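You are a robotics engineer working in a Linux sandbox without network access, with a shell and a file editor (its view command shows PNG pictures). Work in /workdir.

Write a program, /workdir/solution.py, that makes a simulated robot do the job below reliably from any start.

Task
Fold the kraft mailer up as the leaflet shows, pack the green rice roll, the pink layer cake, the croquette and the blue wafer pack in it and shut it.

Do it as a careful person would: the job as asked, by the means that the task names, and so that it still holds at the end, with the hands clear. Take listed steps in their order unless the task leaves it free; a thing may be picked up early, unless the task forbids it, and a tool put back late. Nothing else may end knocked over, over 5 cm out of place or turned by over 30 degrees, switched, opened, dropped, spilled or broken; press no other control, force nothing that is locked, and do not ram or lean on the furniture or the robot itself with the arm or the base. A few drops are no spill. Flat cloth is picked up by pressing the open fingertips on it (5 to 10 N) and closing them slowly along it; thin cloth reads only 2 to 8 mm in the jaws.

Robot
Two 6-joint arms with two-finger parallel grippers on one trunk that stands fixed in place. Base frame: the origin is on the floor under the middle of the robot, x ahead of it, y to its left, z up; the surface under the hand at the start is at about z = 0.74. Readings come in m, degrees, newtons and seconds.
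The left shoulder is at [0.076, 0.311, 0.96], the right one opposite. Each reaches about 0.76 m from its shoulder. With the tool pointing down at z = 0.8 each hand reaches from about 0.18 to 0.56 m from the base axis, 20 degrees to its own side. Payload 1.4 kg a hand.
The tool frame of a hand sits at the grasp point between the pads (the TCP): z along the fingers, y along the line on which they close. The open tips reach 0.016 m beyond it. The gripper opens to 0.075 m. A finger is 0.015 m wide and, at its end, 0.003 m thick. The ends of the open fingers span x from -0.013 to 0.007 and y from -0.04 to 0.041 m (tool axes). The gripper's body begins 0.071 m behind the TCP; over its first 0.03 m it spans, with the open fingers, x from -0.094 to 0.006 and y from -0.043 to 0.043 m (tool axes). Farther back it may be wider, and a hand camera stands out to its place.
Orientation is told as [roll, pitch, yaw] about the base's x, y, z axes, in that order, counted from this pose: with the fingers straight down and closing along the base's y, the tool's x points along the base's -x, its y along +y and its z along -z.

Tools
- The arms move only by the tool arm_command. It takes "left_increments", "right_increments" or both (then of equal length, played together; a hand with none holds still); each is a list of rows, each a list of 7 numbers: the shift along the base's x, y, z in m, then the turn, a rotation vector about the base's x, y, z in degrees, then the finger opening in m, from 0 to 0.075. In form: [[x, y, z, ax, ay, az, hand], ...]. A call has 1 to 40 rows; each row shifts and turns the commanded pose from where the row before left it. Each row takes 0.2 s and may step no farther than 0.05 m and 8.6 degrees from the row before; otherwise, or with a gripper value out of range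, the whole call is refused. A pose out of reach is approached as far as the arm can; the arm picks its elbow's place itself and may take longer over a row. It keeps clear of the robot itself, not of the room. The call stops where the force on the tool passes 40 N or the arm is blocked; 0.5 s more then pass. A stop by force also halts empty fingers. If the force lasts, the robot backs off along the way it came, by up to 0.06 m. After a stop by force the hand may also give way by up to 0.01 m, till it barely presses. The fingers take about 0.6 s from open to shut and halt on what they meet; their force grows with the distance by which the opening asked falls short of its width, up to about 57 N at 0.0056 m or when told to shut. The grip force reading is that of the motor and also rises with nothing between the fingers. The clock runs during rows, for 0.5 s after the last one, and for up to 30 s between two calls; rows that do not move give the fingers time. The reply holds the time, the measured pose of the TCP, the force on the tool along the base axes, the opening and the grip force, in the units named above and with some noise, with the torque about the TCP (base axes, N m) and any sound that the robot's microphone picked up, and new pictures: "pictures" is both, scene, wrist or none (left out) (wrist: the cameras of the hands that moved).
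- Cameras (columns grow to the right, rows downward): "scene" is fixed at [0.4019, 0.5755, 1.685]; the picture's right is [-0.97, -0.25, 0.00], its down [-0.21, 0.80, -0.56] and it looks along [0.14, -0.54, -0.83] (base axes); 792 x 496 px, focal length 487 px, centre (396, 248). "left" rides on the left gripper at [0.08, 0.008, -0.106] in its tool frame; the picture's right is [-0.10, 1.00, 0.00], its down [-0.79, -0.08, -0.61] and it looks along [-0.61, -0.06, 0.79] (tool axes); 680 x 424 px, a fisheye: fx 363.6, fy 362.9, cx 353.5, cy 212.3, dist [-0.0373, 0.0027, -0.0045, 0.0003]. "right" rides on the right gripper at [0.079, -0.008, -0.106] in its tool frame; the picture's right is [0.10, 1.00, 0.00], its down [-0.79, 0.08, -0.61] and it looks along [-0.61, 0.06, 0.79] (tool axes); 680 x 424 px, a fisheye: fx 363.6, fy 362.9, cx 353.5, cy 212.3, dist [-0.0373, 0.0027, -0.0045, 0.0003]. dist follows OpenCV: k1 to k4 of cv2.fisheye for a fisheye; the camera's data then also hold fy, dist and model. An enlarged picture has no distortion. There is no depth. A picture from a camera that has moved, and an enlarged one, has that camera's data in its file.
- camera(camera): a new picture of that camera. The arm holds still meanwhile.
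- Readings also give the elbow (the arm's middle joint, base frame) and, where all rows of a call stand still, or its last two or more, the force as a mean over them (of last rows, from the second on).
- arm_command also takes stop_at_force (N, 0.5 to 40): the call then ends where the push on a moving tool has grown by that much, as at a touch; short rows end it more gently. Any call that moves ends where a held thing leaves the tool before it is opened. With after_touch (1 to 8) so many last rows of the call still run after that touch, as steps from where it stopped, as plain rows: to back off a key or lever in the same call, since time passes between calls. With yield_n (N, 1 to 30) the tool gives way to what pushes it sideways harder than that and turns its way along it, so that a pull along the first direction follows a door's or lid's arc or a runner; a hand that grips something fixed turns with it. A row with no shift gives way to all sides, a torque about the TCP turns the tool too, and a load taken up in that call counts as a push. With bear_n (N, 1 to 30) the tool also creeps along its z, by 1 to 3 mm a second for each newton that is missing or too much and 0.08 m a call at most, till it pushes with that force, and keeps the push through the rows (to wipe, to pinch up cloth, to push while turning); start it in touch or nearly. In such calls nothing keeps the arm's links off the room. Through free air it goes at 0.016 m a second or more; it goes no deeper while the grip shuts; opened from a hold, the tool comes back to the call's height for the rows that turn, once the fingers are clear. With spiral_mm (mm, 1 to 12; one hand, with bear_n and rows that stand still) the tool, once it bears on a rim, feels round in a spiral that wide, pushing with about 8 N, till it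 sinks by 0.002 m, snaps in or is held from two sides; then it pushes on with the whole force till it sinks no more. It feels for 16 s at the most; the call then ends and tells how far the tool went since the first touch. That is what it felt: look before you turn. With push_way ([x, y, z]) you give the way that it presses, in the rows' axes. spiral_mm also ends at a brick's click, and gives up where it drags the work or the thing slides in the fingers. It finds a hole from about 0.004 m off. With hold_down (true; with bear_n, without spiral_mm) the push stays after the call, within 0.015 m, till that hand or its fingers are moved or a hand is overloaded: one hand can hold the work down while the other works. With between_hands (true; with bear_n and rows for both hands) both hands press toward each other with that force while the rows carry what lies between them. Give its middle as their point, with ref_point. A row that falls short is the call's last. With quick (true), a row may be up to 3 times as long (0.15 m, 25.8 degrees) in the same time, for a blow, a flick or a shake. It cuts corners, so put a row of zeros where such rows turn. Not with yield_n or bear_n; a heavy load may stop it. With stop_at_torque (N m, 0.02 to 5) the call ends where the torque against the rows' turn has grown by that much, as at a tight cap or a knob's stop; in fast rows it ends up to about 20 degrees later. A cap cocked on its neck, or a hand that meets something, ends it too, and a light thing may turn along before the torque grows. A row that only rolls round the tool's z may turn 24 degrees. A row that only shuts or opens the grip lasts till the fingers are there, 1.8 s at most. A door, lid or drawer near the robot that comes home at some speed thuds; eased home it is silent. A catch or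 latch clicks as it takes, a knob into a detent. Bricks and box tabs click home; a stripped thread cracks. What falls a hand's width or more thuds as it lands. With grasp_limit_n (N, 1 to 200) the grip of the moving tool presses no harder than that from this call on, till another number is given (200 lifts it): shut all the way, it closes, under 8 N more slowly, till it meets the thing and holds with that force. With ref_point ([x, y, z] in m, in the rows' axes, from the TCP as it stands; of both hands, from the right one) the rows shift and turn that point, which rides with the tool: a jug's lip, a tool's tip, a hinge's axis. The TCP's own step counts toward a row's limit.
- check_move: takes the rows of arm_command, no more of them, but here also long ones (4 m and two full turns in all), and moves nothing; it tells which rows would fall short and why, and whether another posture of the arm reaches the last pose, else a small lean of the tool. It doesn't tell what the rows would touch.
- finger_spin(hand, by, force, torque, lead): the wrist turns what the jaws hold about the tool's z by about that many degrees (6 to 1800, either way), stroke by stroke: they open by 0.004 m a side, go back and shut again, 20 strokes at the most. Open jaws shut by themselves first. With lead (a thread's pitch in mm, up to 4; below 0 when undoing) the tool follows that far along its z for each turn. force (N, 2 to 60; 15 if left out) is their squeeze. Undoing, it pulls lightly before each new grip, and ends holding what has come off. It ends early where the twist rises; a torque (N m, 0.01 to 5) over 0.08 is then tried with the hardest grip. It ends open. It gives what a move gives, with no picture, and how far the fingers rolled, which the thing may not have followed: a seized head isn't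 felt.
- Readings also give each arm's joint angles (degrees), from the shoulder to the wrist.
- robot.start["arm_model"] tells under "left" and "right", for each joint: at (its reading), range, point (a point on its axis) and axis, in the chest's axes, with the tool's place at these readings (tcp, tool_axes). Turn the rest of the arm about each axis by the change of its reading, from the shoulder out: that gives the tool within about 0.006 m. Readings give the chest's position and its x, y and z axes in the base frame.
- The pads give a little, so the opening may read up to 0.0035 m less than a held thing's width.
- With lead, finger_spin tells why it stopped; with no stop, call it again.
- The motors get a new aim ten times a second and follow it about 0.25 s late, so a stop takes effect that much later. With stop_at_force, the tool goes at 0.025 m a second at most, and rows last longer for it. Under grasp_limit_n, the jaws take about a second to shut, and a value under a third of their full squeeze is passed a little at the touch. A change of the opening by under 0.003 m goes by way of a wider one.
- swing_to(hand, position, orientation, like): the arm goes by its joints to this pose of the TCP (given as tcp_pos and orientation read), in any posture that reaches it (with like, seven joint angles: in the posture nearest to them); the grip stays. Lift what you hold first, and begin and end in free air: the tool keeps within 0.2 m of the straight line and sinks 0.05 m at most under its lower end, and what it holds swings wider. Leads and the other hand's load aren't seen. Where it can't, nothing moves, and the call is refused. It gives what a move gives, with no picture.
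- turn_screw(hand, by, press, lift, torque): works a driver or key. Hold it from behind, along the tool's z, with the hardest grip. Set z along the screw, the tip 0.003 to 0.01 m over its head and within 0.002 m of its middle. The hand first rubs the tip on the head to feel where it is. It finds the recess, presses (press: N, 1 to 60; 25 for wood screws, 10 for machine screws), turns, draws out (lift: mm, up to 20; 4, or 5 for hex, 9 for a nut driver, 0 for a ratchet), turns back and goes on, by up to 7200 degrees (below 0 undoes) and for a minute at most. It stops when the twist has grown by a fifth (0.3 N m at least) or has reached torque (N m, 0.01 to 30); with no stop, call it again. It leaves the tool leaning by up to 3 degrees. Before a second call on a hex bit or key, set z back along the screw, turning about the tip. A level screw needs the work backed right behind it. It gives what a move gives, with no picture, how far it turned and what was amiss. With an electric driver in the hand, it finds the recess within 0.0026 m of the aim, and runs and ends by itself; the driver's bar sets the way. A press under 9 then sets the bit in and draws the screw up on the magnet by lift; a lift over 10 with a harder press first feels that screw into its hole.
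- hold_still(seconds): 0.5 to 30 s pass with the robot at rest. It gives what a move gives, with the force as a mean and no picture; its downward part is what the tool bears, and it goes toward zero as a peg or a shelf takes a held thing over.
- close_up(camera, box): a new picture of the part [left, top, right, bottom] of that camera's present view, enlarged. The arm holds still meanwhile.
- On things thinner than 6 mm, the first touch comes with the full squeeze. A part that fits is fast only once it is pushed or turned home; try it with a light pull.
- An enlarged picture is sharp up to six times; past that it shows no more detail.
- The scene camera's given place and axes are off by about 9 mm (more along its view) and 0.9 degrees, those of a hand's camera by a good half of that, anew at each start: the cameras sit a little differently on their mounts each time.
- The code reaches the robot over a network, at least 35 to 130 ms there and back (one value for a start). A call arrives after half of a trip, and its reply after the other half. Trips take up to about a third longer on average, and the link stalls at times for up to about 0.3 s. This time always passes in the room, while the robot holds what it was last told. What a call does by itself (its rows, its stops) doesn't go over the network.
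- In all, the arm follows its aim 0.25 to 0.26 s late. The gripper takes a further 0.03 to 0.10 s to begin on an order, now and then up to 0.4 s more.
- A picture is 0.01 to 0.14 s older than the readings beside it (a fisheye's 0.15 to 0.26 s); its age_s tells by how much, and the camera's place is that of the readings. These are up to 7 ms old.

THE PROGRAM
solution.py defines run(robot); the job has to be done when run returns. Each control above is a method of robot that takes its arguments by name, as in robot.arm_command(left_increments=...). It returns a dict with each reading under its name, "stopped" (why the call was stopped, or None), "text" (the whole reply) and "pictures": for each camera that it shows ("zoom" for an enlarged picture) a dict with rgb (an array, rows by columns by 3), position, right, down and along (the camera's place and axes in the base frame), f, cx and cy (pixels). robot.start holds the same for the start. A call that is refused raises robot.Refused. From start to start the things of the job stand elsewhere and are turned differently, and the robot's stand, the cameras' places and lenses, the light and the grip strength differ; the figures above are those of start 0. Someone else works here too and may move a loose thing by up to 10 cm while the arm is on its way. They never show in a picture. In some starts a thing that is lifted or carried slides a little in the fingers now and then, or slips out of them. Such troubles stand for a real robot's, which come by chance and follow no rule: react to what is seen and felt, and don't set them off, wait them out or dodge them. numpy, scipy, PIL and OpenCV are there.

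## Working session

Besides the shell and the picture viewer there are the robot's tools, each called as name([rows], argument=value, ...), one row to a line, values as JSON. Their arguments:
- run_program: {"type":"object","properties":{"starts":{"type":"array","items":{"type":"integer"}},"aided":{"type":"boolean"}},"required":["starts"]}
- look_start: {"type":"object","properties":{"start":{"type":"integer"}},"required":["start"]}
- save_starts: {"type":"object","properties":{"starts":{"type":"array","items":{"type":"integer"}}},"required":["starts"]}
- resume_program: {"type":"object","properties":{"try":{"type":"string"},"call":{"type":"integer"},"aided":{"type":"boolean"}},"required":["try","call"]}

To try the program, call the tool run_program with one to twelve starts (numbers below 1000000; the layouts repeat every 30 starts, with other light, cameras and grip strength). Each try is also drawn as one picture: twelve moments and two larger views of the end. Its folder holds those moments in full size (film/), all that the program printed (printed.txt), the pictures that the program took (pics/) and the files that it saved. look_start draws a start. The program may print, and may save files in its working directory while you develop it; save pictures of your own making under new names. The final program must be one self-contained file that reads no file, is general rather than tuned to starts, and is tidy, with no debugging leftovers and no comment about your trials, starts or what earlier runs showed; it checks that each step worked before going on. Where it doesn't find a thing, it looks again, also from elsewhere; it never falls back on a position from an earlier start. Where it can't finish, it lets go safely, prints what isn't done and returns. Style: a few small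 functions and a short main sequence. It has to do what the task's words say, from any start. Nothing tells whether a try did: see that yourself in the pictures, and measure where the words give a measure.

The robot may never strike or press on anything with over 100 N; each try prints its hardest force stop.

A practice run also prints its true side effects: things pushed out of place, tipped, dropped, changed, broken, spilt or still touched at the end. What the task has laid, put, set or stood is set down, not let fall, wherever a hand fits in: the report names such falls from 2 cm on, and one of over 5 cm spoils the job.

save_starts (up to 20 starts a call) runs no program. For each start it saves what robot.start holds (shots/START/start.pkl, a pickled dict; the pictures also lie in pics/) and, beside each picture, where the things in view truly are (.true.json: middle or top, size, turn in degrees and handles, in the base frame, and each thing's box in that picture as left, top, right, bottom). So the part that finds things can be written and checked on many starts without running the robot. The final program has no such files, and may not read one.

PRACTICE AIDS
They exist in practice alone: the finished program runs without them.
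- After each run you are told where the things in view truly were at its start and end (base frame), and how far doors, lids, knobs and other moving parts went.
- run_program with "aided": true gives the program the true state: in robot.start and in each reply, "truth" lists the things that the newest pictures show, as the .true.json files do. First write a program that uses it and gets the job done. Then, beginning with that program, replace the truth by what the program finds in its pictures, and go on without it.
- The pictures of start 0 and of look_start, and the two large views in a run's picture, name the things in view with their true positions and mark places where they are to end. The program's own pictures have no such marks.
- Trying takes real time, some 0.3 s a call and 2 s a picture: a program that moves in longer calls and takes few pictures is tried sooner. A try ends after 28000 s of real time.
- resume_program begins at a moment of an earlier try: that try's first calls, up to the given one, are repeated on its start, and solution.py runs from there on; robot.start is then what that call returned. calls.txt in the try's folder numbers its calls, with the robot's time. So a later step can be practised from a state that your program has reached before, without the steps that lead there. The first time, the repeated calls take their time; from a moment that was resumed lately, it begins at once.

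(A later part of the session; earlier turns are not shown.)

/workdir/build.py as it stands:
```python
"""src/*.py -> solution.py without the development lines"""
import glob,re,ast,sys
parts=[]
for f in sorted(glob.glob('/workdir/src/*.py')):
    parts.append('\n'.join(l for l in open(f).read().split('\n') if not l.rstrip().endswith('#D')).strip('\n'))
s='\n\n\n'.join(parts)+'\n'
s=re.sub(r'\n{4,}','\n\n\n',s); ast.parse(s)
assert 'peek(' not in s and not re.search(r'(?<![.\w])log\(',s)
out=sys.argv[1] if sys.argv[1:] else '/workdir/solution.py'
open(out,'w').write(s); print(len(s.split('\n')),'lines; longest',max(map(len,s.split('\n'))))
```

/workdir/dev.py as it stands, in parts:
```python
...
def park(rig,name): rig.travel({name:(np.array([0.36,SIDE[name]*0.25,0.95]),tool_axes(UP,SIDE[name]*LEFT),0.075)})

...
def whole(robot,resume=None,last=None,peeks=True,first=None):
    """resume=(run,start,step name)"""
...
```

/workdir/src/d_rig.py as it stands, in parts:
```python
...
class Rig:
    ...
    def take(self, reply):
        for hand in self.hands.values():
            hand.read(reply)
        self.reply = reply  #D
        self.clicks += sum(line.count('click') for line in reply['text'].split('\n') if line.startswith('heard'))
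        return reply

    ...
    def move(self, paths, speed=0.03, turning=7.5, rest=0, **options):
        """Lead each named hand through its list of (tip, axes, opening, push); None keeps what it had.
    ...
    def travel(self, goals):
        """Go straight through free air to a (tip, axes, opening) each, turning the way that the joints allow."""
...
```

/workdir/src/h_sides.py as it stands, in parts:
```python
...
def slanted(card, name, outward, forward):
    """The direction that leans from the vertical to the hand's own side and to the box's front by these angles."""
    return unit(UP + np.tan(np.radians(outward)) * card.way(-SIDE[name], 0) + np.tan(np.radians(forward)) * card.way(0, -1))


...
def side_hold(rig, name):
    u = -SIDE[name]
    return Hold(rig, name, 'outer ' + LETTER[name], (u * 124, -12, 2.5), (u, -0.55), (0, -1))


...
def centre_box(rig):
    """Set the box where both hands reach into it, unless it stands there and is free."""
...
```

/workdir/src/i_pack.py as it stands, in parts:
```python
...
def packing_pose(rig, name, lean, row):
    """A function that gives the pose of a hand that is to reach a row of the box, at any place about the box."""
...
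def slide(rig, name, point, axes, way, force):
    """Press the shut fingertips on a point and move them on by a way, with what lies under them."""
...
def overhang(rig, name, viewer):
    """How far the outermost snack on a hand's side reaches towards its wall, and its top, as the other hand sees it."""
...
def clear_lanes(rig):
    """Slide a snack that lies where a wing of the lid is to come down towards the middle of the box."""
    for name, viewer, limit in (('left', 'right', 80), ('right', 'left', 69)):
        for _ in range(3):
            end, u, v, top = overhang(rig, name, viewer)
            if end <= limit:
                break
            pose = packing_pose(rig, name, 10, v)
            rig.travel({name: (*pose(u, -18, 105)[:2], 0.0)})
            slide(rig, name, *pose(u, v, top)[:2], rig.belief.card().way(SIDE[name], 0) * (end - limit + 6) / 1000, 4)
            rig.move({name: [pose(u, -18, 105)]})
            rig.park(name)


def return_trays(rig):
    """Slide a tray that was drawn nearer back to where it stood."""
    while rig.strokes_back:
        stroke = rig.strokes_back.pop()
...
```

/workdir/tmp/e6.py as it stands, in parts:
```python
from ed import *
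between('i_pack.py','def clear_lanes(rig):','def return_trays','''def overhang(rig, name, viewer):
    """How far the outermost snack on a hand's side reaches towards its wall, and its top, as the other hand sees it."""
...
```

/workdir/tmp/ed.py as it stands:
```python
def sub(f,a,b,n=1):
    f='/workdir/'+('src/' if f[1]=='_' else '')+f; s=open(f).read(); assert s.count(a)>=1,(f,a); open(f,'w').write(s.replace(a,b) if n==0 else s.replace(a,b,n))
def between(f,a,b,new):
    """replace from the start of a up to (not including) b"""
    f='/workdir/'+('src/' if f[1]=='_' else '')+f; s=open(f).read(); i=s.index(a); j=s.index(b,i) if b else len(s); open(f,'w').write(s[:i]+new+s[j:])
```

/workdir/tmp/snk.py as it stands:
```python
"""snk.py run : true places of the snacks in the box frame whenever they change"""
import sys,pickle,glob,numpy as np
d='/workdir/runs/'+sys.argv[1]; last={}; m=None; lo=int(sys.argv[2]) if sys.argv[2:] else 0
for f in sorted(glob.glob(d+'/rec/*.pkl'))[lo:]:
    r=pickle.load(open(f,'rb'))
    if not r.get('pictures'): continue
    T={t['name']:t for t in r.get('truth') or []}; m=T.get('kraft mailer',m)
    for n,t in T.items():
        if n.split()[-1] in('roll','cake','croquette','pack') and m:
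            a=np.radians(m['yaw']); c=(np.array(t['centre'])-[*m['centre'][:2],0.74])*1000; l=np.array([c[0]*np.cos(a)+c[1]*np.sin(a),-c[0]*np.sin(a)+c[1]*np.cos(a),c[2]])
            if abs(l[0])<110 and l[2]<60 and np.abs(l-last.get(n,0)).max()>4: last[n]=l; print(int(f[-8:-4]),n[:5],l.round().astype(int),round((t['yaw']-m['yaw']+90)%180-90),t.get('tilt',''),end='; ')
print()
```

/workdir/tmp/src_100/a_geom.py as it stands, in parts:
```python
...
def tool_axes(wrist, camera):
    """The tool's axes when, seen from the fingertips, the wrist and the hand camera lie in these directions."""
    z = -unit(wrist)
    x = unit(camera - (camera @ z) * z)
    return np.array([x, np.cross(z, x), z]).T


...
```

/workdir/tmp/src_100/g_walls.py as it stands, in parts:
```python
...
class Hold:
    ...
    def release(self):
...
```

```bash
cd /workdir; cat src/e_find.py src/f_flat.py; cat dev.py; cat ov.sh lg.sh
```

```text
# ---------------------------------------------------------------- finding things

CELL = 0.004
GRID = np.stack(np.meshgrid(np.arange(0.1, 0.85, CELL), np.arange(-0.72, 0.66, CELL), TABLE, indexing='ij'), -1)[:, :, 0]


def from_above(cam, image, z=TABLE):
    """A picture laid out on the grid of the table, zero where it does not reach."""
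    points = GRID + UP * (z - TABLE)
    return sample(image, project(cam, points)) * (unit(points - cam['position']) @ cam['along'] > 0.4)


def blank_rings():
    """A band just inside and one just outside the flat blank's outline, centred on the base panel."""
    size = int(0.32 / CELL)
    mask = np.zeros((2 * size + 1, 2 * size + 1), np.uint8)
    for _, _, _, outline in PANELS.values():
        cv2.fillPoly(mask, [np.round(np.array(outline)[:, ::-1] / 1000 / CELL + size).astype(np.int32)], 1)
    disc = cv2.getStructuringElement(cv2.MORPH_ELLIPSE, (11, 11))
    return (mask - cv2.erode(mask, disc)).astype(np.float32), (cv2.dilate(mask, disc) - mask).astype(np.float32)


def find_blank(belief, pictures):
    """The place at which the flat blank best fits all pictures."""
    maps = []
    for picture in pictures:
        cam, (warm, light) = belief.camera(picture)[0], warmth(picture['rgb'])
        maps.append([from_above(cam, (test & (light > 50)).astype(np.float32)) for test in (warm > 0.09, warm < -0.05)])
    rings, best = blank_rings(), (0.0, None)
    size = len(rings[0])
    for yaw in range(-180, 180, 4):
        warp = cv2.getRotationMatrix2D((size // 2, size // 2), yaw, 1.0)
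        inner, outer = (cv2.warpAffine(ring, warp, (size, size)) / ring.sum() for ring in rings)
        total = 0.0
        for kraft, blue in maps:
            fit = (cv2.filter2D(kraft, -1, inner - 0.5 * outer, borderType=cv2.BORDER_CONSTANT)
                   + cv2.filter2D(blue, -1, outer - inner, borderType=cv2.BORDER_CONSTANT)) / 2
            total = total + cv2.dilate(fit, np.ones((7, 7))) + 0.2 * fit
        if total.max() > best[0]:
            best = (total.max(), [*GRID[np.unravel_index(total.argmax(), total.shape)][:2], np.radians(yaw)])
    return best[1]


def table_edge(belief, pictures):
    """The x of the table's near edge."""
    table = np.zeros(GRID.shape[:2], bool)
    for picture in pictures:
        warm, light = (from_above(belief.camera(picture)[0], image) for image in warmth(picture['rgb']))
        table |= (light > 95) & (warm < -0.06) & (np.abs(GRID[..., 1]) < 0.45)
    rows = cv2.erode(table.astype(np.uint8), np.ones((7, 7))).sum(1) > 10
    return GRID[rows.argmax(), 0, 0] - 3 * CELL




# ---------------------------------------------------------------- the flat blank

def survey(rig, middle, calibrate=False):
    """Look at the flat blank from above with both hands and the scene camera."""
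    rig.travel({name: (np.array([0.38, 0.5 * middle + side * 0.27, 0.97]), tool_axes(UP, side * LEFT), 0.075)
                for name, side in SIDE.items()})
    pictures = [rig.picture(camera) for camera in (*HANDS, 'scene')]
    belief = rig.belief
    for picture, hand in zip(pictures, rig.hands.values()):
        if calibrate:
            belief.calibrate_mount(picture, hand.tcp, hand.tool, hand.opening)
    belief.x[belief.CARD][:3] = find_blank(belief, pictures)
    belief.loosen(12, 3)
    belief.update(pictures)
    return pictures


def drag(rig, shift, angle, force=10.0):
    """Press on the blank with both hands, and slide and turn it under them."""
    hub = rig.belief.card().at(*HUB, 1.6)
    shift, angle = shift / 0.72, angle / 0.72 + np.clip(angle, -6, 6)
    above, landing, slide = {}, {}, {}
    for name, side in SIDE.items():
        way = np.array([hub + s * shift + spin(UP, (s - 0.5) * angle) @ LEFT * side * 0.085
                        for s in np.linspace(0, 1, 5)])
        way = np.vstack([way, way[-1] + 0.016 * unit(way[-1] - way[-2])])
        axes = [rig.hands[name].within_reach(p, tool_axes(leaning(side * LEFT, 10), -AHEAD)) for p in way]
        above[name] = [(way[0] + UP * z, axes[0], 0.0) for z in (0.05, 0.012)]
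        landing[name] = [(way[0] - UP * 0.006, None, None)]
        slide[name] = [(way[0], None, None, -force * UP)] + [
            (p, R, None, force * (0.42 * ahead - UP)) for p, R, ahead in zip(way, axes, unit(np.gradient(way, axis=0)))]
    rig.move(above, speed=0.045)
    rig.move(landing, speed=0.004)
    rig.move(slide, speed=0.015)
    rig.move({name: [(hand.pose()[0], None, None), (hand.pose()[0] + UP * 0.05, None, None)]
              for name, hand in rig.hands.items()})


def tray_edge(rig, name):
    """The y at which the tray on one hand's side begins, as told by the two snacks that lie side by side in it."""
    a, b = (search(rig, snack)[0] for snack in SNACKS if snack.hand == name)
    along = unit(a - b)
    tray = (a + b) / 2 + np.mgrid[-0.1:0.1:21j, -0.075:0.075:16j].reshape(2, -1).T @ [along, np.cross(UP, along)]
    return SIDE[name] * np.min(SIDE[name] * tray[tray[:, 0] < 0.62, 1], initial=0.4)


def look_round(rig):
    """Find the blank, the table's edge and the room between the trays."""
    rig.belief.table_edge = table_edge(rig.belief, survey(rig, 0.0, calibrate=True))
    rig.room = tray_edge(rig, 'right'), tray_edge(rig, 'left')


def lay_out(rig):
    """Bring the blank between the trays, with its front wall towards one hand and its lid towards the other."""
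    edge, (x, middle, _) = rig.belief.table_edge, rig.station(0.245, 0.38)
    side = 1 if middle + 0.03 * rig.belief.card().axes[0, 0] > 0 else -1
    rig.lid_hand, rig.front_hand = HANDS[::side]
    yaw = 90 * side - 90
    log('table', round(edge, 3), np.round(rig.room, 3).tolist(), round(middle, 3), side)  #D
    for _ in range(13):
        survey(rig, middle)
        card = rig.belief.card()
        angle = wrap(yaw - card.yaw)
        y = rig.station(0.28, 0.38)[1] if abs(angle) > 50 else middle - 0.03 * side
        shift = np.array([max(x, edge + 0.1), y, TABLE]) - card.at(*HUB, 0)
        log('off', 1000 * shift, round(angle, 1))  #D
        if abs(angle) < 8 and np.linalg.norm(shift) < 0.02:
            return
        most = 50 if np.linalg.norm(shift) < 0.06 else 15
        drag(rig, shift * min(1.0, 0.09 / np.linalg.norm(shift)), np.clip(angle, -most, most))
    raise Failed('the blank could not be slid into place')
"""loads the parts of the program into one namespace"""
import glob as _g
for _f in sorted(_g.glob('/workdir/src/*.py')):
    exec(compile(open(_f).read(),_f,'exec'),globals())
np.set_printoptions(precision=1,suppress=True,linewidth=220)
def tag(r,name,key=None):
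    p=dict(r['pictures'][key or name],camera=name)
    if name in HANDS: p['q']=np.radians(r[name+'_joint angles'])[Chain.JOINTS]
    return p
def toolR(o): return Rotation.from_euler('xyz',o,degrees=True).as_matrix()@DOWN
def overlay(bel,pic,trace=True):
    im=pic['rgb'].copy(); cam,_=bel.camera(pic); card=bel.card()
    P,_,_=card.rim(); d=P-cam['position']; L=np.linalg.norm(d,axis=1)
    vis=card.hit(cam['position'],d/L[:,None])[1]>L-0.003
    for a in project(cam,P[vis&(d@cam['along']>0.02)]): cv2.circle(im,(int(a[0]),int(a[1])),1,(255,0,0),-1)
    if trace and (getattr(bel,'trace',None) or {}).get(pic['camera']):
        for a,g in zip(*bel.trace[pic['camera']][1:]): cv2.circle(im,(int(a[0]),int(a[1])),1,(0,255,0) if g else (255,255,0),-1)
    return im
import pickle,os,time
from PIL import Image
class Proxy:
    """counts calls, keeps replies and the truth, saves the state for resuming"""
    def __init__(s,robot): s.r=robot; s.start=robot.start; s.n=0; s.truth={}; s.seen={}; s.Refused=robot.Refused; s.rig=None; s.note(robot.start)
    def note(s,r):
        if r.get('pictures') and r.get('truth'):
            s.seen={t['name'].replace('kraft mailer ',''):t for t in r['truth']}; s.truth.update(s.seen)
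    def __getattr__(s,k):
        if k.startswith('__'): raise AttributeError(k)
        def f(**kw):
            r=getattr(s.r,k)(**kw); s.n+=1; s.note(r)
            os.makedirs('rec',exist_ok=True); pickle.dump(dict(r,call=k,kw=kw),open(f'rec/{s.n:04d}.pkl','wb'))
            odd=[l for l in r['text'].split('\n') if not l.startswith(('stops so far','clock','left_','right_','left joints','right joints','chest'))]
            if k not in('camera','close_up') and ([l for l in odd if not l.startswith('hardest press')] or r['stopped']): log('  !',s.n,(r['stopped'] or '')[:90],' | '.join(l for l in odd if not l.startswith(('hardest press','stopped in')))[:130])
            return r
        return f
def checkpoint(rig,name=''):
    px=rig.robot; rig.robot=None; os.makedirs('ck',exist_ok=True)
    pickle.dump((rig,px.n,px.truth),open(f'ck/{px.n}.pkl','wb')); rig.robot=px
    if name: print('== ck',px.n,name,'t=%.0f'%rig.reply['clock'])
def begin(robot,resume=None):
    px=Proxy(robot)
    if resume:
        rig,px.n,px.truth=pickle.load(open(_g.glob(f'/workdir/runs/{resume[0]:03d}_*/ck/{resume[1]}.pkl')[0],'rb')); rig.robot=px
        return rig
    return Rig(px)
def short(n): return ''.join(w[0] for w in n.split())
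TRUE={'front wall':'front','back wall':'back','lid':'lid','tuck flap':'tuck'}
for _s,_S in (('left','L'),('right','R')):
    for _a,_b in (('front ear','front ear'),('back ear','back ear'),('outer wall','outer'),('wall top','top'),('inner wall','inner'),('lid wing','wing')): TRUE[f'{_s} {_a}']=f'{_b} {_S}'
def ang(rig):
    s=rig.robot.seen; m=s.get('kraft mailer',{})
    print('    T',m.get('centre'),m.get('yaw'),m.get('tilt'),{TRUE[n]:t['now'] for n,t in s.items() if 'now' in t and abs(t['now'])>0.5})
def adopt(rig,place=False):
    """copy the true crease angles (and place) into the belief"""
    b=rig.belief
    for n,t in rig.robot.seen.items():
        if 'now' in t: b.expect(TRUE[n],t['now'],0.3)
def hold(card,yaw,*tilts):
    """tool down with the camera towards azimuth yaw of the box frame, then tilted about box axes"""
    R=spin(UP,yaw-180)@DOWN
    for ax,d in tilts: R=spin({'u':[1,0,0],'v':[0,1,0],'z':UP}[ax],d)@R
    return card.axes@R
def say(rig,h,tag=''):
    H=rig.hands[h]; c=rig.belief.card(); p,R=H.pose()
    print(rig.robot.n,tag,h[0],'tip',c.local(p),'aim',c.local(H.aim[0]),'rot',np.degrees(rotvec(R@H.aim[1].T))@c.axes,'F',H.force@c.axes,'w %.1f'%(1000*H.opening),'MISS %.3f'%H.miss if getattr(H,'miss',0)>1e-3 else '')
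def see(rig,cam,use=True):
    p=rig.picture(cam); rig.belief.trace=None
    if use=='truth': adopt(rig)
    n=rig.belief.update(p) if use else 0
    os.makedirs('ov',exist_ok=True); Image.fromarray(overlay(rig.belief,p)).save(f'ov/{rig.robot.n:04d}_{cam}.png'); checkpoint(rig)
    return p
def quickstart(robot):
    rig=begin(robot); b=rig.belief; m=rig.robot.truth['kraft mailer']
    b.x[54:57]=[*m['centre'][:2],np.radians(m['yaw'])]; b.loosen(1,0.3)
    b.update(dict(robot.start['pictures']['scene'],camera='scene'))
    rig.move({h:[(np.array([0.36,s*0.16,0.9]),spin(UP,-s*35)@DOWN,0.075)] for h,s in (('left',1),('right',-1))},rest=1)
    for h in HANDS:
        p=rig.picture(h); H=rig.hands[h]
        print(h,b.calibrate_mount(p,H.tcp,H.tool,H.opening),b.update(p))
    return rig
def zoom(rig,h,side=0,half=30):
    H=rig.hands[h]; x=353.5+side*(H.opening/2+0.0016)/0.142*363+(-6 if h=='left' else 6); y=170
    return rig.robot.close_up(camera=h,box=[int(x-half*1.6),int(y-half),int(x+half*1.6),int(y+half)])
def retruth(rig,cam):
    """look, and put the card where the truth says (mm rounding only)"""
    see(rig,cam,False); adopt(rig); ang(rig)
def line(rig,h,*names,tag=''):
    H=rig.hands[h]; c=rig.belief.card(); p,R=H.pose(); s=rig.robot.seen; inv={v:k for k,v in TRUE.items()}; m=s.get('kraft mailer',{})
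    print(rig.robot.n,tag,c.local(p),'F',(H.force@c.axes).round(),[s.get(inv[n],{}).get('now') for n in names],m.get('centre'),m.get('yaw'))
def reach(rig,h,tip,R):
    H=rig.hands[h]; q,m=H.chain.inverse(tip-TIP*R[:,2],R,H.aim_q); _,_,P,_=H.chain.forward(q)
    return 'miss %.3f q %s wrist-dist %.3f'%(m,np.degrees(q).round(),np.linalg.norm(P[3]-P[1]))
_move=Rig.move
def _ckmove(self,*a,**k):
    if isinstance(self.robot,Proxy) and hasattr(self,'reply'): checkpoint(self)
    return _move(self,*a,**k)
Rig.move=_ckmove
_picture=Rig.picture
def _ckpicture(self,*a,**k):
    if isinstance(self.robot,Proxy) and hasattr(self,'reply'): checkpoint(self)
    return _picture(self,*a,**k)
Rig.picture=_ckpicture
def est(rig): c=rig.belief.card(); print('    E',c.origin[:2]*1000,round(c.yaw,1),{k:round(v) for k,v in c.angle.items() if abs(v)>2})
def park(rig,name): rig.travel({name:(np.array([0.36,SIDE[name]*0.25,0.95]),tool_axes(UP,SIDE[name]*LEFT),0.075)})

# ---- harness for whole runs
import traceback
def log(*a):
    with open('log.txt','a') as f: print(*a,file=f)
def state(rig):
    c=rig.belief.card(); s=rig.robot.seen; m=s.get('kraft mailer'); out=[]
    out.append('E(%.0f,%.0f,%.0f)'%(*c.origin[:2]*1000,c.yaw))
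    if m: out.append('T-E(%.0f,%.0f,%.0f)'%(*(np.array(m['centre'][:2])-c.origin[:2])*1000,wrap(m['yaw']-c.yaw))+(' tilt%s'%m['tilt'] if m.get('tilt') else ''))
    T={TRUE[n]:t['now'] for n,t in s.items() if 'now' in t}; last=rig.__dict__.setdefault('last',{})
    for n in CREASES:
        t=T.get(n); e=c.angle[n]
        if t is not None and (abs(t-last.get(n,0))>2.5 or abs(t-e)>7): out.append('%s %.0f/%.0f'%(short(n) if ' ' in n else n,t,e)); last[n]=t
    return ' '.join(out)
_update=Belief.update
CUR=[None]
def _logupdate(self,pictures,unsure=(),guesses=(),lost=False):
    self.trace={}; rig=CUR[0]
    if rig is not None:
        os.makedirs('bp',exist_ok=True); pickle.dump((self,pictures,unsure,rig.robot.truth),open(f'bp/{rig.robot.n:04d}.pkl','wb'))
    _update(self,pictures,unsure,guesses,lost)
    if rig is not None:
        a,b,j=self.overlap; ov='%.2f'%a+('>%.2f JUMP '%b+str({k:round(v) for k,v in zip(['x','y','yaw']+CREASES,j*([1000]*2+[57.3]*17)) if v}) if j.any() else '')
        os.makedirs('ov',exist_ok=True); ns=[]
        for p in pictures:
            t=self.trace.get(p['camera']); ns.append(p['camera'][0]+str(int(t[2].sum()) if t else 0))
            Image.fromarray(overlay(self,p)).save(f'ov/{rig.robot.n:04d}_{p["camera"]}.jpg',quality=88)
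        log(rig.robot.n,*ns,ov,state(rig))
Belief.update=_logupdate
PEEK=[True]
def peek(rig,name,*more):
    if not PEEK[0]: return
    T={}
    if more and str(more[0]) in('back','rolled'):
        for h in HANDS: rig.picture(h); T.update(rig.robot.seen)
    p=rig.picture('scene'); H=rig.hands[name]; c=rig.belief.card(); rig.robot.seen={**T,**rig.robot.seen}
    if T: more=(*more[:-1],'B',T.get('back wall',{}).get('now'),'Fr',T.get('front wall',{}).get('now'),more[-1])
    os.makedirs('ov',exist_ok=True); Image.fromarray(overlay(rig.belief,p,False)).save(f'ov/{rig.robot.n:04d}_peek.jpg',quality=88)
    log(rig.robot.n,'peek',state(rig),'| tip',c.local(H.pose()[0]).round(),'aim',c.local(H.aim[0]).round(),'F',(H.force@c.axes).round(),*more)
_steer=Hand.steer
def _logsteer(self,*a):
    r=_steer(self,*a)
    if self.miss>0.003 and CUR[0] is not None and getattr(self,'told_miss',None)!=CUR[0].robot.n:
        self.told_miss=CUR[0].robot.n; log('  MISS',CUR[0].robot.n,self.name,'%.3f'%self.miss,np.degrees(self.aim_q).round())
    return r
Hand.steer=_logsteer
def whole(robot,resume=None,last=None,peeks=True,first=None):
    """resume=(run,start,step name)"""
    PEEK[0]=peeks; names=[s.__name__ for s in STEPS]; at=first; first=0
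    if resume:
        px=Proxy(robot); rig,px.n,px.truth=pickle.load(open(_g.glob(f'/workdir/runs/{resume[0]:03d}_start{resume[1]}/ck/{resume[2]}.pkl')[0],'rb')); rig.robot=px; first=names.index(at or resume[2])
    if resume and resume[2] in('left_wing','tuck_in','shut_lid'): rig.holds['right']='lid'
    if resume: pass
    else: rig=begin(robot)
    CUR[0]=rig
    for step in STEPS[first:names.index(last)+1 if last else None]:
        px=rig.robot; rig.robot=None; os.makedirs('ck',exist_ok=True); pickle.dump((rig,px.n,px.truth),open(f'ck/{step.__name__}.pkl','wb')); rig.robot=px
        log('==',step.__name__,px.n)
        try:
            e=attempt(rig,step)
            if e: log('FAILED',e); print('FAILED',step.__name__,e); return
        except Exception: log(traceback.format_exc()); print('ERROR',step.__name__,traceback.format_exc()[-300:]); return
    log('== end',rig.robot.n); print('DONE')
Rig.move=_move; Rig.picture=_picture
def pickonly(robot):
    """only find, coax and pick the snacks, and lay them on the blank"""
    global place,in_box
    rig=begin(robot); CUR[0]=rig
    look_round(rig)
    done=set()
    def place(rig,s):
        p=np.array([0.36+0.05*(s.u>0),SIDE[s.hand]*0.09,0.79]); R=tool_axes(UP,SIDE[s.hand]*LEFT)
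        rig.travel({s.hand:(p,R,None)}); ok=holds(rig,s); log('HELD',s.name,ok,rig.hands[s.hand].opening)
        if ok: done.add(s.name)
        set_down(rig,s,p-UP*0.042)
    in_box=lambda rig,sight:False
    for tries in range(4):
        for s in SNACKS:
            if s.name not in done:
                try: pack_one(rig,s,tries)
                except Failed as e: log('RETRY',e)
    log('== end',rig.robot.n,len(done)); print('DONE',len(done))
#!/bin/bash
for f in /workdir/runs/$1*/log.txt; do echo $(basename $(dirname $f)) $(grep -E '^==' $f | tail -1) ; grep -E '^RETRY|^FAILED|Error' $f | cut -c1-120 | uniq -c | sed 's/^/   /'; done
#!/bin/bash
# lg.sh RUN_START [from-step] [lines]
sed -n "/^== ${2:-lay_out}/,\$p" /workdir/runs/$1/log.txt | grep -v '^  File\|^    \|^Traceback\|^$' | cut -c1-${4:-190} | head -n ${3:-60}
```

```bash
cd /workdir/tmp; cat ed.py; cp -r ../src src_106; python - <<'E'
from ed import *
sub('i_pack.py','''    """Slide a snack that lies where a wing of the lid is to come down towards the middle of the box."""
    for name, viewer, limit in (('left', 'right', 80), ('right', 'left', 69)):
        for _ in range(3):
            end, u, v, top = overhang(rig, name, viewer)
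            if end <= limit:
                break
            pose = packing_pose(rig, name, 10, v)
''','''    """Slide a snack that lies where a wing of the lid is to come down inwards, while the other hand holds the box."""
    for name, other, limit in (('left', 'right', 80), ('right', 'left', 69)):
        for _ in range(2):
            end, u, v, top = overhang(rig, name, other)
            if end <= limit:
                break
            hold, pose = side_hold(rig, other).take(), packing_pose(rig, name, 10, v)
''')
sub('i_pack.py','''            rig.move({name: [pose(u, -18, 105)]})
            rig.park(name)

''','''            rig.move({name: [pose(u, -18, 105)]})
            rig.park(name)
            hold.release()
            rig.park(other)
    centre_box(rig)

''')
E
cd ..; cat solution.py; grep -n "def clear_lanes" -A20 src/i_pack.py
```

```text
def sub(f,a,b,n=1):
    f='/workdir/'+('src/' if f[1]=='_' else '')+f; s=open(f).read(); assert s.count(a)>=1,(f,a); open(f,'w').write(s.replace(a,b) if n==0 else s.replace(a,b,n))
def between(f,a,b,new):
    """replace from the start of a up to (not including) b"""
    f='/workdir/'+('src/' if f[1]=='_' else '')+f; s=open(f).read(); i=s.index(a); j=s.index(b,i) if b else len(s); open(f,'w').write(s[:i]+new+s[j:])
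import sys; sys.path.insert(0,'/workdir')
from dev import *
def run(robot): whole(robot,(103,int(os.getcwd().split('start')[-1]),'return_trays'),'clear_lanes',first='clear_lanes')
285:def clear_lanes(rig):
286-    """Slide a snack that lies where a wing of the lid is to come down inwards, while the other hand holds the box."""
287-    for name, other, limit in (('left', 'right', 80), ('right', 'left', 69)):
288-        for _ in range(2):
289-            end, u, v, top = overhang(rig, name, other)
290-            if end <= limit:
291-                break
292-            hold, pose = side_hold(rig, other).take(), packing_pose(rig, name, 10, v)
293-            rig.travel({name: (*pose(u, -18, 105)[:2], 0.0)})
294-            slide(rig, name, *pose(u, v, top)[:2], rig.belief.card().way(SIDE[name], 0) * (end - limit + 6) / 1000, 4)
295-            rig.move({name: [pose(u, -18, 105)]})
296-            rig.park(name)
297-            hold.release()
298-            rig.park(other)
299-    centre_box(rig)
300-
301-
302-def return_trays(rig):
303-    """Slide a tray that was drawn nearer back to where it stood."""
304-    while rig.strokes_back:
305-        stroke = rig.strokes_back.pop()
```

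```bash
cd /workdir; cat > solution.py <<'F'
import sys; sys.path.insert(0,'/workdir')
from dev import *
def run(robot): whole(robot,(103,int(os.getcwd().split('start')[-1]),'return_trays'),None,first='clear_lanes')
F
```

```text
(no output)
```

resume_program(try="103_start89", call=464, aided=true)

```text
start 89: the program ran to its end; ended at 927 s after 191 calls; force stops 0; side effects: none; picture: runs/107_start89/film.png
truly, at the start (base frame, m): kraft mailer middle [0.375, -0.038, 0.741], turned -103.0 degrees; green rice roll middle [0.408, 0.37, 0.754], turned 106.0 degrees; kraft mailer inside top [0.379, -0.039, 0.742], turned -103.0 degrees; pink layer cake middle [0.33, 0.353, 0.754], turned 97.0 degrees; croquette middle [0.596, -0.406, 0.754], turned -125.0 degrees; blue wafer pack middle [0.664, -0.449, 0.753], turned -116.0 degrees; snack tray middle [0.369, 0.361, 0.745], turned 102.0 degrees; guava juice bottle middle [0.4, 0.84, 0.794], turned -115.0 degrees; kraft mailer right inner wall middle [0.333, -0.223, 0.741], turned to 0.0 degrees (shut 90.0, open 0.0); snack tray middle [0.63, -0.428, 0.745], turned -122.0 degrees; kraft mailer right wall top middle [0.34, -0.191, 0.741], turned to 0.0 degrees (shut 90.0, open 0.0); kraft mailer left inner wall middle [0.417, 0.146, 0.741], turned to 0.0 degrees (shut 90.0, open 0.0); kraft mailer right outer wall middle [0.348, -0.158, 0.741], turned to -0.0 degrees (shut 90.0, open 0.0); kraft mailer left wall top middle [0.41, 0.114, 0.741], turned to 0.0 degrees (shut 90.0, open 0.0); kraft mailer right back ear middle [0.435, -0.17, 0.741], turned to 0.0 degrees (shut 90.0, open 0.0); guava juice bottle middle [0.31, 0.92, 0.794], turned -65.0 degrees
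truly, at the end (base frame, m): kraft mailer right wall top middle [0.467, -0.072, 0.803], turned to 90.9 degrees (shut 90.0, open 0.0); kraft mailer left wall top middle [0.474, 0.108, 0.803], turned to 86.7 degrees (shut 90.0, open 0.0); kraft mailer right outer wall middle [0.467, -0.074, 0.772], turned to 89.6 degrees (shut 90.0, open 0.0); kraft mailer right inner wall middle [0.467, -0.069, 0.772], turned to 88.4 degrees (shut 90.0, open 0.0); kraft mailer right lid wing middle [0.467, -0.06, 0.778], turned to 103.2 degrees (shut 90.0, open 0.0); kraft mailer left outer wall middle [0.475, 0.11, 0.772], turned to 89.6 degrees (shut 90.0, open 0.0); snack tray middle [0.37, 0.362, 0.745], turned 102.0 degrees; kraft mailer left inner wall middle [0.474, 0.105, 0.773], turned to 92.6 degrees (shut 90.0, open 0.0); kraft mailer lid middle [0.471, 0.018, 0.801], turned to 91.5 degrees (shut 90.0, open 0.0); kraft mailer front wall middle [0.412, 0.02, 0.772], turned to 88.6 degrees (shut 90.0, open 0.0); snack tray middle [0.656, -0.439, 0.745], turned -122.0 degrees; leaflet middle [0.806, 0.019, 0.873], turned -88.0 degrees
truly, parts that move: kraft mailer right inner wall turns from 90 (shut) to 0 (open) degrees: 0 at the start, 0 to 91.7 on the way, 88.4 at the end; kraft mailer right wall top turns from 90 (shut) to 0 (open) degrees: 0 at the start, 0 to 92.1 on the way, 90.9 at the end; kraft mailer left inner wall turns from 90 (shut) to 0 (open) degrees: 0 at the start, 0 to 92.6 on the way, 92.6 at the end; kraft mailer right outer wall turns from 90 (shut) to 0 (open) degrees: -0 at the start, -0 to 89.6 on the way, 89.6 at the end; kraft mailer left wall top turns from 90 (shut) to 0 (open) degrees: 0 at the start, 0 to 87.3 on the way, 86.7 at the end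; kraft mailer right back ear turns from 90 (shut) to 0 (open) degrees: 0 at the start, 0 to 89.5 on the way, 89.5 at the end; kraft mailer left lid wing turns from 90 (shut) to 0 (open) degrees: 0.6 at the start, 0.5 to 115.8 on the way, 89.1 at the end; kraft mailer right lid wing turns from 90 (shut) to 0 (open) degrees: 0.5 at the start, 0.4 to 172 on the way, 103.2 at the end
DONE
```

```bash
cd /workdir; ./lg.sh 107_start89 clear_lanes 60 200; python tmp/snk.py 107_start89 | tail -20
```

```text
== clear_lanes 464
467 r160 0.97 E(449,7,270) T-E(-1,3,1)
lanes left [[95.0, -62.0, 3.0, 22.0], [77.0, -50.0, -27.0, 21.0]]
471 r195 0.99 E(451,8,271) T-E(-3,2,0)
take right outer R [-0.2  0.5  0.2]
  ! 478  left hand out of reach, approached as far as the arm can: row 4 (row 4: the arm would meet the other arm; short by 0.01 m and 1.0 
  ! 479  left hand out of reach, approached as far as the arm can: row 2 (row 2: the arm would meet the other arm; short by 0.034 m and 1.0
RETRY clear_lanes a hand could not get to where it is needed
  ! 480  the left forearm leant on something, up to 10 N
  ! 483  right hand out of reach, approached as far as the arm can: row 6 (row 6: the arm would meet the other arm; short by 0.011 m and 0.
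489 l173 r190 s97 0.52 E(454,4,269) T-E(-2,1,1)
492 r163 0.97 E(453,4,269) T-E(-1,1,1)
lanes left [[94.0, -61.0, 3.0, 22.0], [76.0, -48.0, -27.0, 21.0]]
496 r193 0.99 E(455,4,270) T-E(-3,1,0)
take right outer R [ 1.9  1.7 -0.4]
  ! 500  the left forearm leant on something, up to 6 N
  ! 501  the left forearm leant on something, up to 6 N
  ! 502  the left forearm leant on something, up to 5 N
  ! 503  left hand out of reach, approached as far as the arm can: row 3 (row 3: the arm would meet the other arm; short by 0.014 m and 1.0
  ! 504  left hand out of reach, approached as far as the arm can: row 2 (row 2: the arm would meet the other arm; short by 0.032 m and 1.0
RETRY clear_lanes a hand could not get to where it is needed
  ! 505  the left forearm leant on something, up to 7 N
  ! 508  right hand out of reach, approached as far as the arm can: row 6 (row 6: the arm would meet the other arm; short by 0.015 m and 0.
514 l172 r176 s84 0.50 E(455,5,270) T-E(-3,0,-0)
517 r166 0.97 E(453,4,270) T-E(-1,1,-0)
lanes left [[83.0, -50.0, -5.0, 22.0], [73.0, -45.0, -40.0, 21.0]]
521 r234 0.99 E(455,5,271) T-E(-3,0,-1)
take right outer R [0.1 2.8 0.3]
  ! 526  the left forearm leant on something, up to 6 N
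  ! 527  the left forearm leant on something, up to 6 N
  ! 528  left hand out of reach, approached as far as the arm can: row 2 (row 2: the arm would meet the other arm; short by 0.012 m and 1.0
  ! 529  left hand out of reach, approached as far as the arm can: row 3 (row 3: the arm would meet the other arm; short by 0.023 m and 0.0
536 r162 0.97 E(454,7,271) T-E(-2,1,-1)
lanes left [[82.0, -49.0, -4.0, 22.0], [71.0, -43.0, -39.0, 21.0]]
540 r187 0.99 E(457,8,271) T-E(-5,0,-1)
take right outer R [2.2 0.1 2.1]
  ! 545  the left forearm leant on something, up to 4 N
  ! 546  the left forearm leant on something, up to 6 N
  ! 547  left hand out of reach, approached as far as the arm can: row 2 (row 2: the arm would meet the other arm; short by 0.006 m and 0.0
  ! 548  the left forearm leant on something, up to 6 N
555 l154 0.97 E(456,8,271) T-E(-4,-1,0) tR 92/92 iR 88/90
lanes right [[58.0, 24.0, 38.0, 22.0], [53.0, 22.0, -14.0, 19.0]]
559 l168 r178 0.73 E(456,7,271) T-E(-4,-0,0)
== return_trays 559
== right_wing 565
568 l167 r182 0.69 E(456,7,271) T-E(-4,-0,0)
571 l136 0.40 E(457,6,270) T-E(-5,1,1)
take left lid [ 1.2  3.3 -2.7]
575 r194 0.72 E(459,8,270) T-E(-4,0,-0)
== left_wing 580
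582 l121 0.16 E(469,9,272) T-E(-10,9,-4) wR 172/172
586 peek E(469,9,272) T-E(-10,10,-4) wL 115/102 | tip [-83.  23. 135.] aim [-80.  19. 134.] F [-1.  0. -2.]
== tuck_in 588
592 l215 r116 0.97 E(471,17,267) T-E(-2,4,1) tilt3 lid 43/43 wL 88/88
616 peek E(471,17,267) T-E(2,3,1) tilt1 lid 46/43 tuck 103/109 | tip [ -8. -42. 112.] aim [ -5. -39. 114.] F [-1. -4.  0.] [ 0.  -2.2  0.6]
618 l123 r131 1.00 E(473,16,268) T-E(-0,4,0) tilt1 tuck 103/113
622 peek E(473,16,268) T-E(-0,3,-1) tilt1 lid 51/52 tuck 116/118 | tip [ -7. -40. 100.] aim [ -5. -41.  98.] F [-1. -1.  2.] [ 0.  -1.   0.5]
624 l165 r134 0.99 E(474,16,267) T-E(-1,3,0) tilt1
629 peek E(474,16,267) T-E(-1,3,1) tilt1 lid 71/72 tuck 107/105 | tip [ -7. -54.  64.] aim [ -5. -55.  63.] F [ 1. -1.  1.] [ 0.  -0.7  0.4]
631 l83 r52 1.00 E(475,15,268) T-E(-2,4,0) tilt1
467 green [-53   3  16] 0 90; 467 pink  [-47 -26  12] 1 0; 467 croqu [23 40 12] -7 0; 467 blue  [ 12 -11  11] 5 0; 512 green [-48  -6  12] 7 0; 512 pink  [-42 -40  12] 3 0; 512 blue  [ 20 -13  11] 4 0; 575 green [-44   2  12] -8 0; 575 pink  [-42 -34  12] -7 0; 591 green [-43   2  19] -8 3; 591 pink  [-41 -33  18] -7 3; 592 croqu [24 40 16] -4 3; 616 green [-43   2  14] -8 1; 616 pink  [-41 -33  14] -7 1; 641 croqu [24 39 12] -5 0; 
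```

View /workdir/runs/107_start89/film.png

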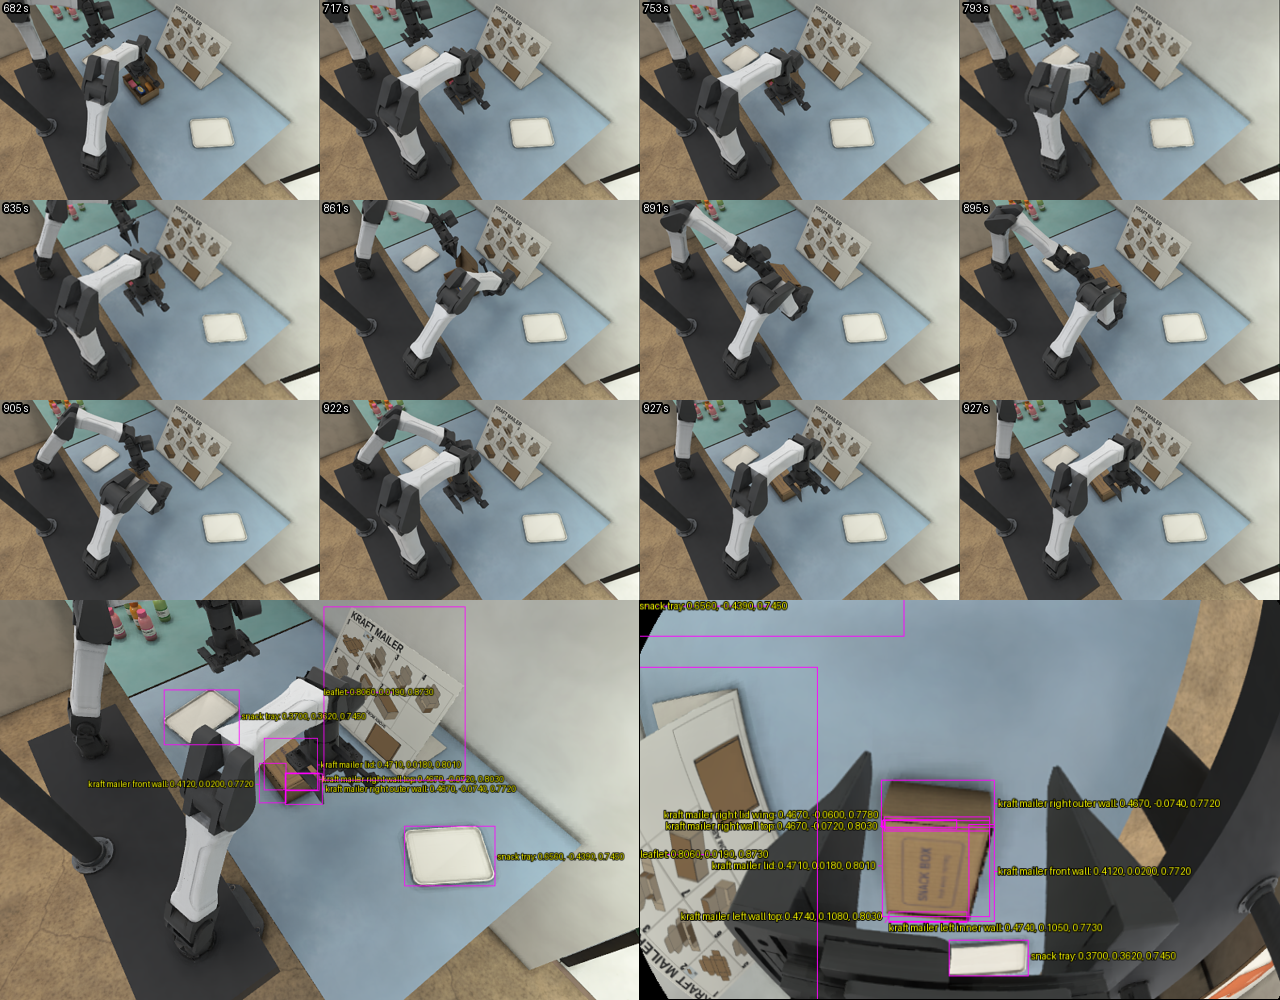

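```bash
cd /workdir/tmp; python - <<'E'
from ed import *
between('i_pack.py','def clear_lanes','def return_trays','''def clear_lanes(rig):
    """Slide a snack that lies where a wing of the lid is to come down inwards; the other hand keeps the box back."""
    for name, other, limit in (('left', 'right', 80), ('right', 'left', 69)):
        for _ in range(2):
            end, u, v, top = overhang(rig, name, other)
            if end <= limit:
                break
            card, pose, side = rig.belief.card(), packing_pose(rig, name, 10, v), SIDE[name]
            axes = tool_axes(slanted(card, other, 45, 0), card.way(side, 0))
            rig.travel({name: (*pose(u, -18, 105)[:2], 0.0), other: (card.at(side * 135, 0, 70), axes, 0.075)})
            rig.move({other: [(card.at(side * 94, 0, 28), None, None)]}, speed=0.015)
            slide(rig, name, *pose(u, v, top)[:2], card.way(side, 0) * (end - limit + 8) / 1000, 4)
            rig.move({name: [pose(u, -18, 105)], other: [(card.at(side * 135, 0, 70), None, None)]})
            rig.park(*HANDS)
    centre_box(rig)


''')
E
cd ..; cat > solution.py <<'F'
import sys; sys.path.insert(0,'/workdir')
from dev import *
def run(robot): whole(robot,(103,int(os.getcwd().split('start')[-1]),'return_trays'),'clear_lanes',first='clear_lanes')
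F
```

```text
(no output)
```

resume_program(try="103_start89", call=464, aided=true)

```text
start 89: the program ran to its end; ended at 712 s after 24 calls; force stops 0; side effects: none; picture: runs/108_start89/film.png
truly, at the start (base frame, m): kraft mailer middle [0.375, -0.038, 0.741], turned -103.0 degrees; green rice roll middle [0.408, 0.37, 0.754], turned 106.0 degrees; kraft mailer inside top [0.379, -0.039, 0.742], turned -103.0 degrees; pink layer cake middle [0.33, 0.353, 0.754], turned 97.0 degrees; croquette middle [0.596, -0.406, 0.754], turned -125.0 degrees; blue wafer pack middle [0.664, -0.449, 0.753], turned -116.0 degrees; snack tray middle [0.369, 0.361, 0.745], turned 102.0 degrees; guava juice bottle middle [0.4, 0.84, 0.794], turned -115.0 degrees; kraft mailer right inner wall middle [0.333, -0.223, 0.741], turned to 0.0 degrees (shut 90.0, open 0.0); snack tray middle [0.63, -0.428, 0.745], turned -122.0 degrees; kraft mailer right wall top middle [0.34, -0.191, 0.741], turned to 0.0 degrees (shut 90.0, open 0.0); kraft mailer left inner wall middle [0.417, 0.146, 0.741], turned to 0.0 degrees (shut 90.0, open 0.0); kraft mailer right outer wall middle [0.348, -0.158, 0.741], turned to -0.0 degrees (shut 90.0, open 0.0); kraft mailer left wall top middle [0.41, 0.114, 0.741], turned to 0.0 degrees (shut 90.0, open 0.0); kraft mailer right back ear middle [0.435, -0.17, 0.741], turned to 0.0 degrees (shut 90.0, open 0.0); guava juice bottle middle [0.31, 0.92, 0.794], turned -65.0 degrees
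truly, at the end (base frame, m): kraft mailer middle [0.45, 0.013, 0.741], turned -89.0 degrees; green rice roll middle [0.461, 0.042, 0.756], turned 91.0 degrees; kraft mailer inside top [0.454, 0.013, 0.742], turned -89.0 degrees; pink layer cake middle [0.423, 0.06, 0.752], turned -88.0 degrees; blue wafer pack middle [0.437, -0.02, 0.751], turned -97.0 degrees; kraft mailer right lid wing middle [0.51, -0.093, 0.861], turned to -1.5 degrees (shut 90.0, open 0.0); kraft mailer left lid wing middle [0.506, 0.121, 0.861], turned to 0.6 degrees (shut 90.0, open 0.0); snack tray middle [0.37, 0.362, 0.745], turned 102.0 degrees; kraft mailer right wall top middle [0.451, -0.076, 0.803], turned to 88.3 degrees (shut 90.0, open 0.0); kraft mailer left wall top middle [0.449, 0.103, 0.803], turned to 86.9 degrees (shut 90.0, open 0.0); kraft mailer right outer wall middle [0.451, -0.079, 0.772], turned to 89.6 degrees (shut 90.0, open 0.0); kraft mailer right inner wall middle [0.451, -0.074, 0.773], turned to 91.6 degrees (shut 90.0, open 0.0); kraft mailer left outer wall middle [0.449, 0.105, 0.772], turned to 89.6 degrees (shut 90.0, open 0.0); kraft mailer left inner wall middle [0.449, 0.1, 0.773], turned to 92.4 degrees (shut 90.0, open 0.0); kraft mailer tuck flap middle [0.509, 0.014, 0.945], turned to 0.1 degrees (shut 90.0, open 0.0); kraft mailer lid middle [0.508, 0.014, 0.86], turned to -1.5 degrees (shut 90.0, open 0.0)
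truly, parts that move: kraft mailer right inner wall turns from 90 (shut) to 0 (open) degrees: 0 at the start, 0 to 91.7 on the way, 91.6 at the end; kraft mailer right wall top turns from 90 (shut) to 0 (open) degrees: 0 at the start, 0 to 88.4 on the way, 88.3 at the end; kraft mailer left inner wall turns from 90 (shut) to 0 (open) degrees: 0 at the start, 0 to 92.4 on the way, 92.4 at the end; kraft mailer right outer wall turns from 90 (shut) to 0 (open) degrees: -0 at the start, -0 to 89.6 on the way, 89.6 at the end; kraft mailer left wall top turns from 90 (shut) to 0 (open) degrees: 0 at the start, 0 to 87.3 on the way, 86.9 at the end; kraft mailer right back ear turns from 90 (shut) to 0 (open) degrees: 0 at the start, 0 to 0 on the way, 0 at the end; kraft mailer left lid wing turns from 90 (shut) to 0 (open) degrees: 0.6 at the start, 0.6 to 0.6 on the way, 0.6 at the end; kraft mailer right lid wing turns from 90 (shut) to 0 (open) degrees: 0.5 at the start, -1.5 to 0.5 on the way, -1.5 at the end
DONE
```

```bash
cd /workdir; ./lg.sh 108_start89 clear_lanes 60 200; python tmp/snk.py 108_start89 | tail -20
```

```text
== clear_lanes 464
467 r160 0.97 E(449,7,270) T-E(-1,3,1)
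lanes left [[95.0, -62.0, 3.0, 22.0], [77.0, -50.0, -27.0, 21.0]]
480 r170 0.98 E(450,10,271) T-E(0,3,0)
lanes left [[72.0, -39.0, 11.0, 22.0], [77.0, -50.0, -27.0, 21.0]]
484 l123 0.97 E(451,13,270) T-E(-1,0,1) beL 90/100
lanes right [[57.0, 24.0, 40.0, 22.0], [65.0, 33.0, -13.0, 19.0]]
488 l168 r192 0.70 E(454,11,270) T-E(-4,2,1)
== end 488
467 green [-53   3  16] 0 90; 467 pink  [-47 -26  12] 1 0; 467 croqu [23 40 12] -7 0; 467 blue  [ 12 -11  11] 5 0; 480 green [-29  12  16] 0 90; 480 blue  [ 33 -14  11] -8 0; 
```

```bash
cd /workdir; cp -r src tmp/src_109; cat > tmp/stub.py <<'F'
import sys; sys.path.insert(0,'/workdir')
from dev import *
def run(robot): whole(robot,peeks=False)
F
cp tmp/stub.py solution.py; python build.py tmp/sol_109.py
```

```text
1892 lines; longest 128
```

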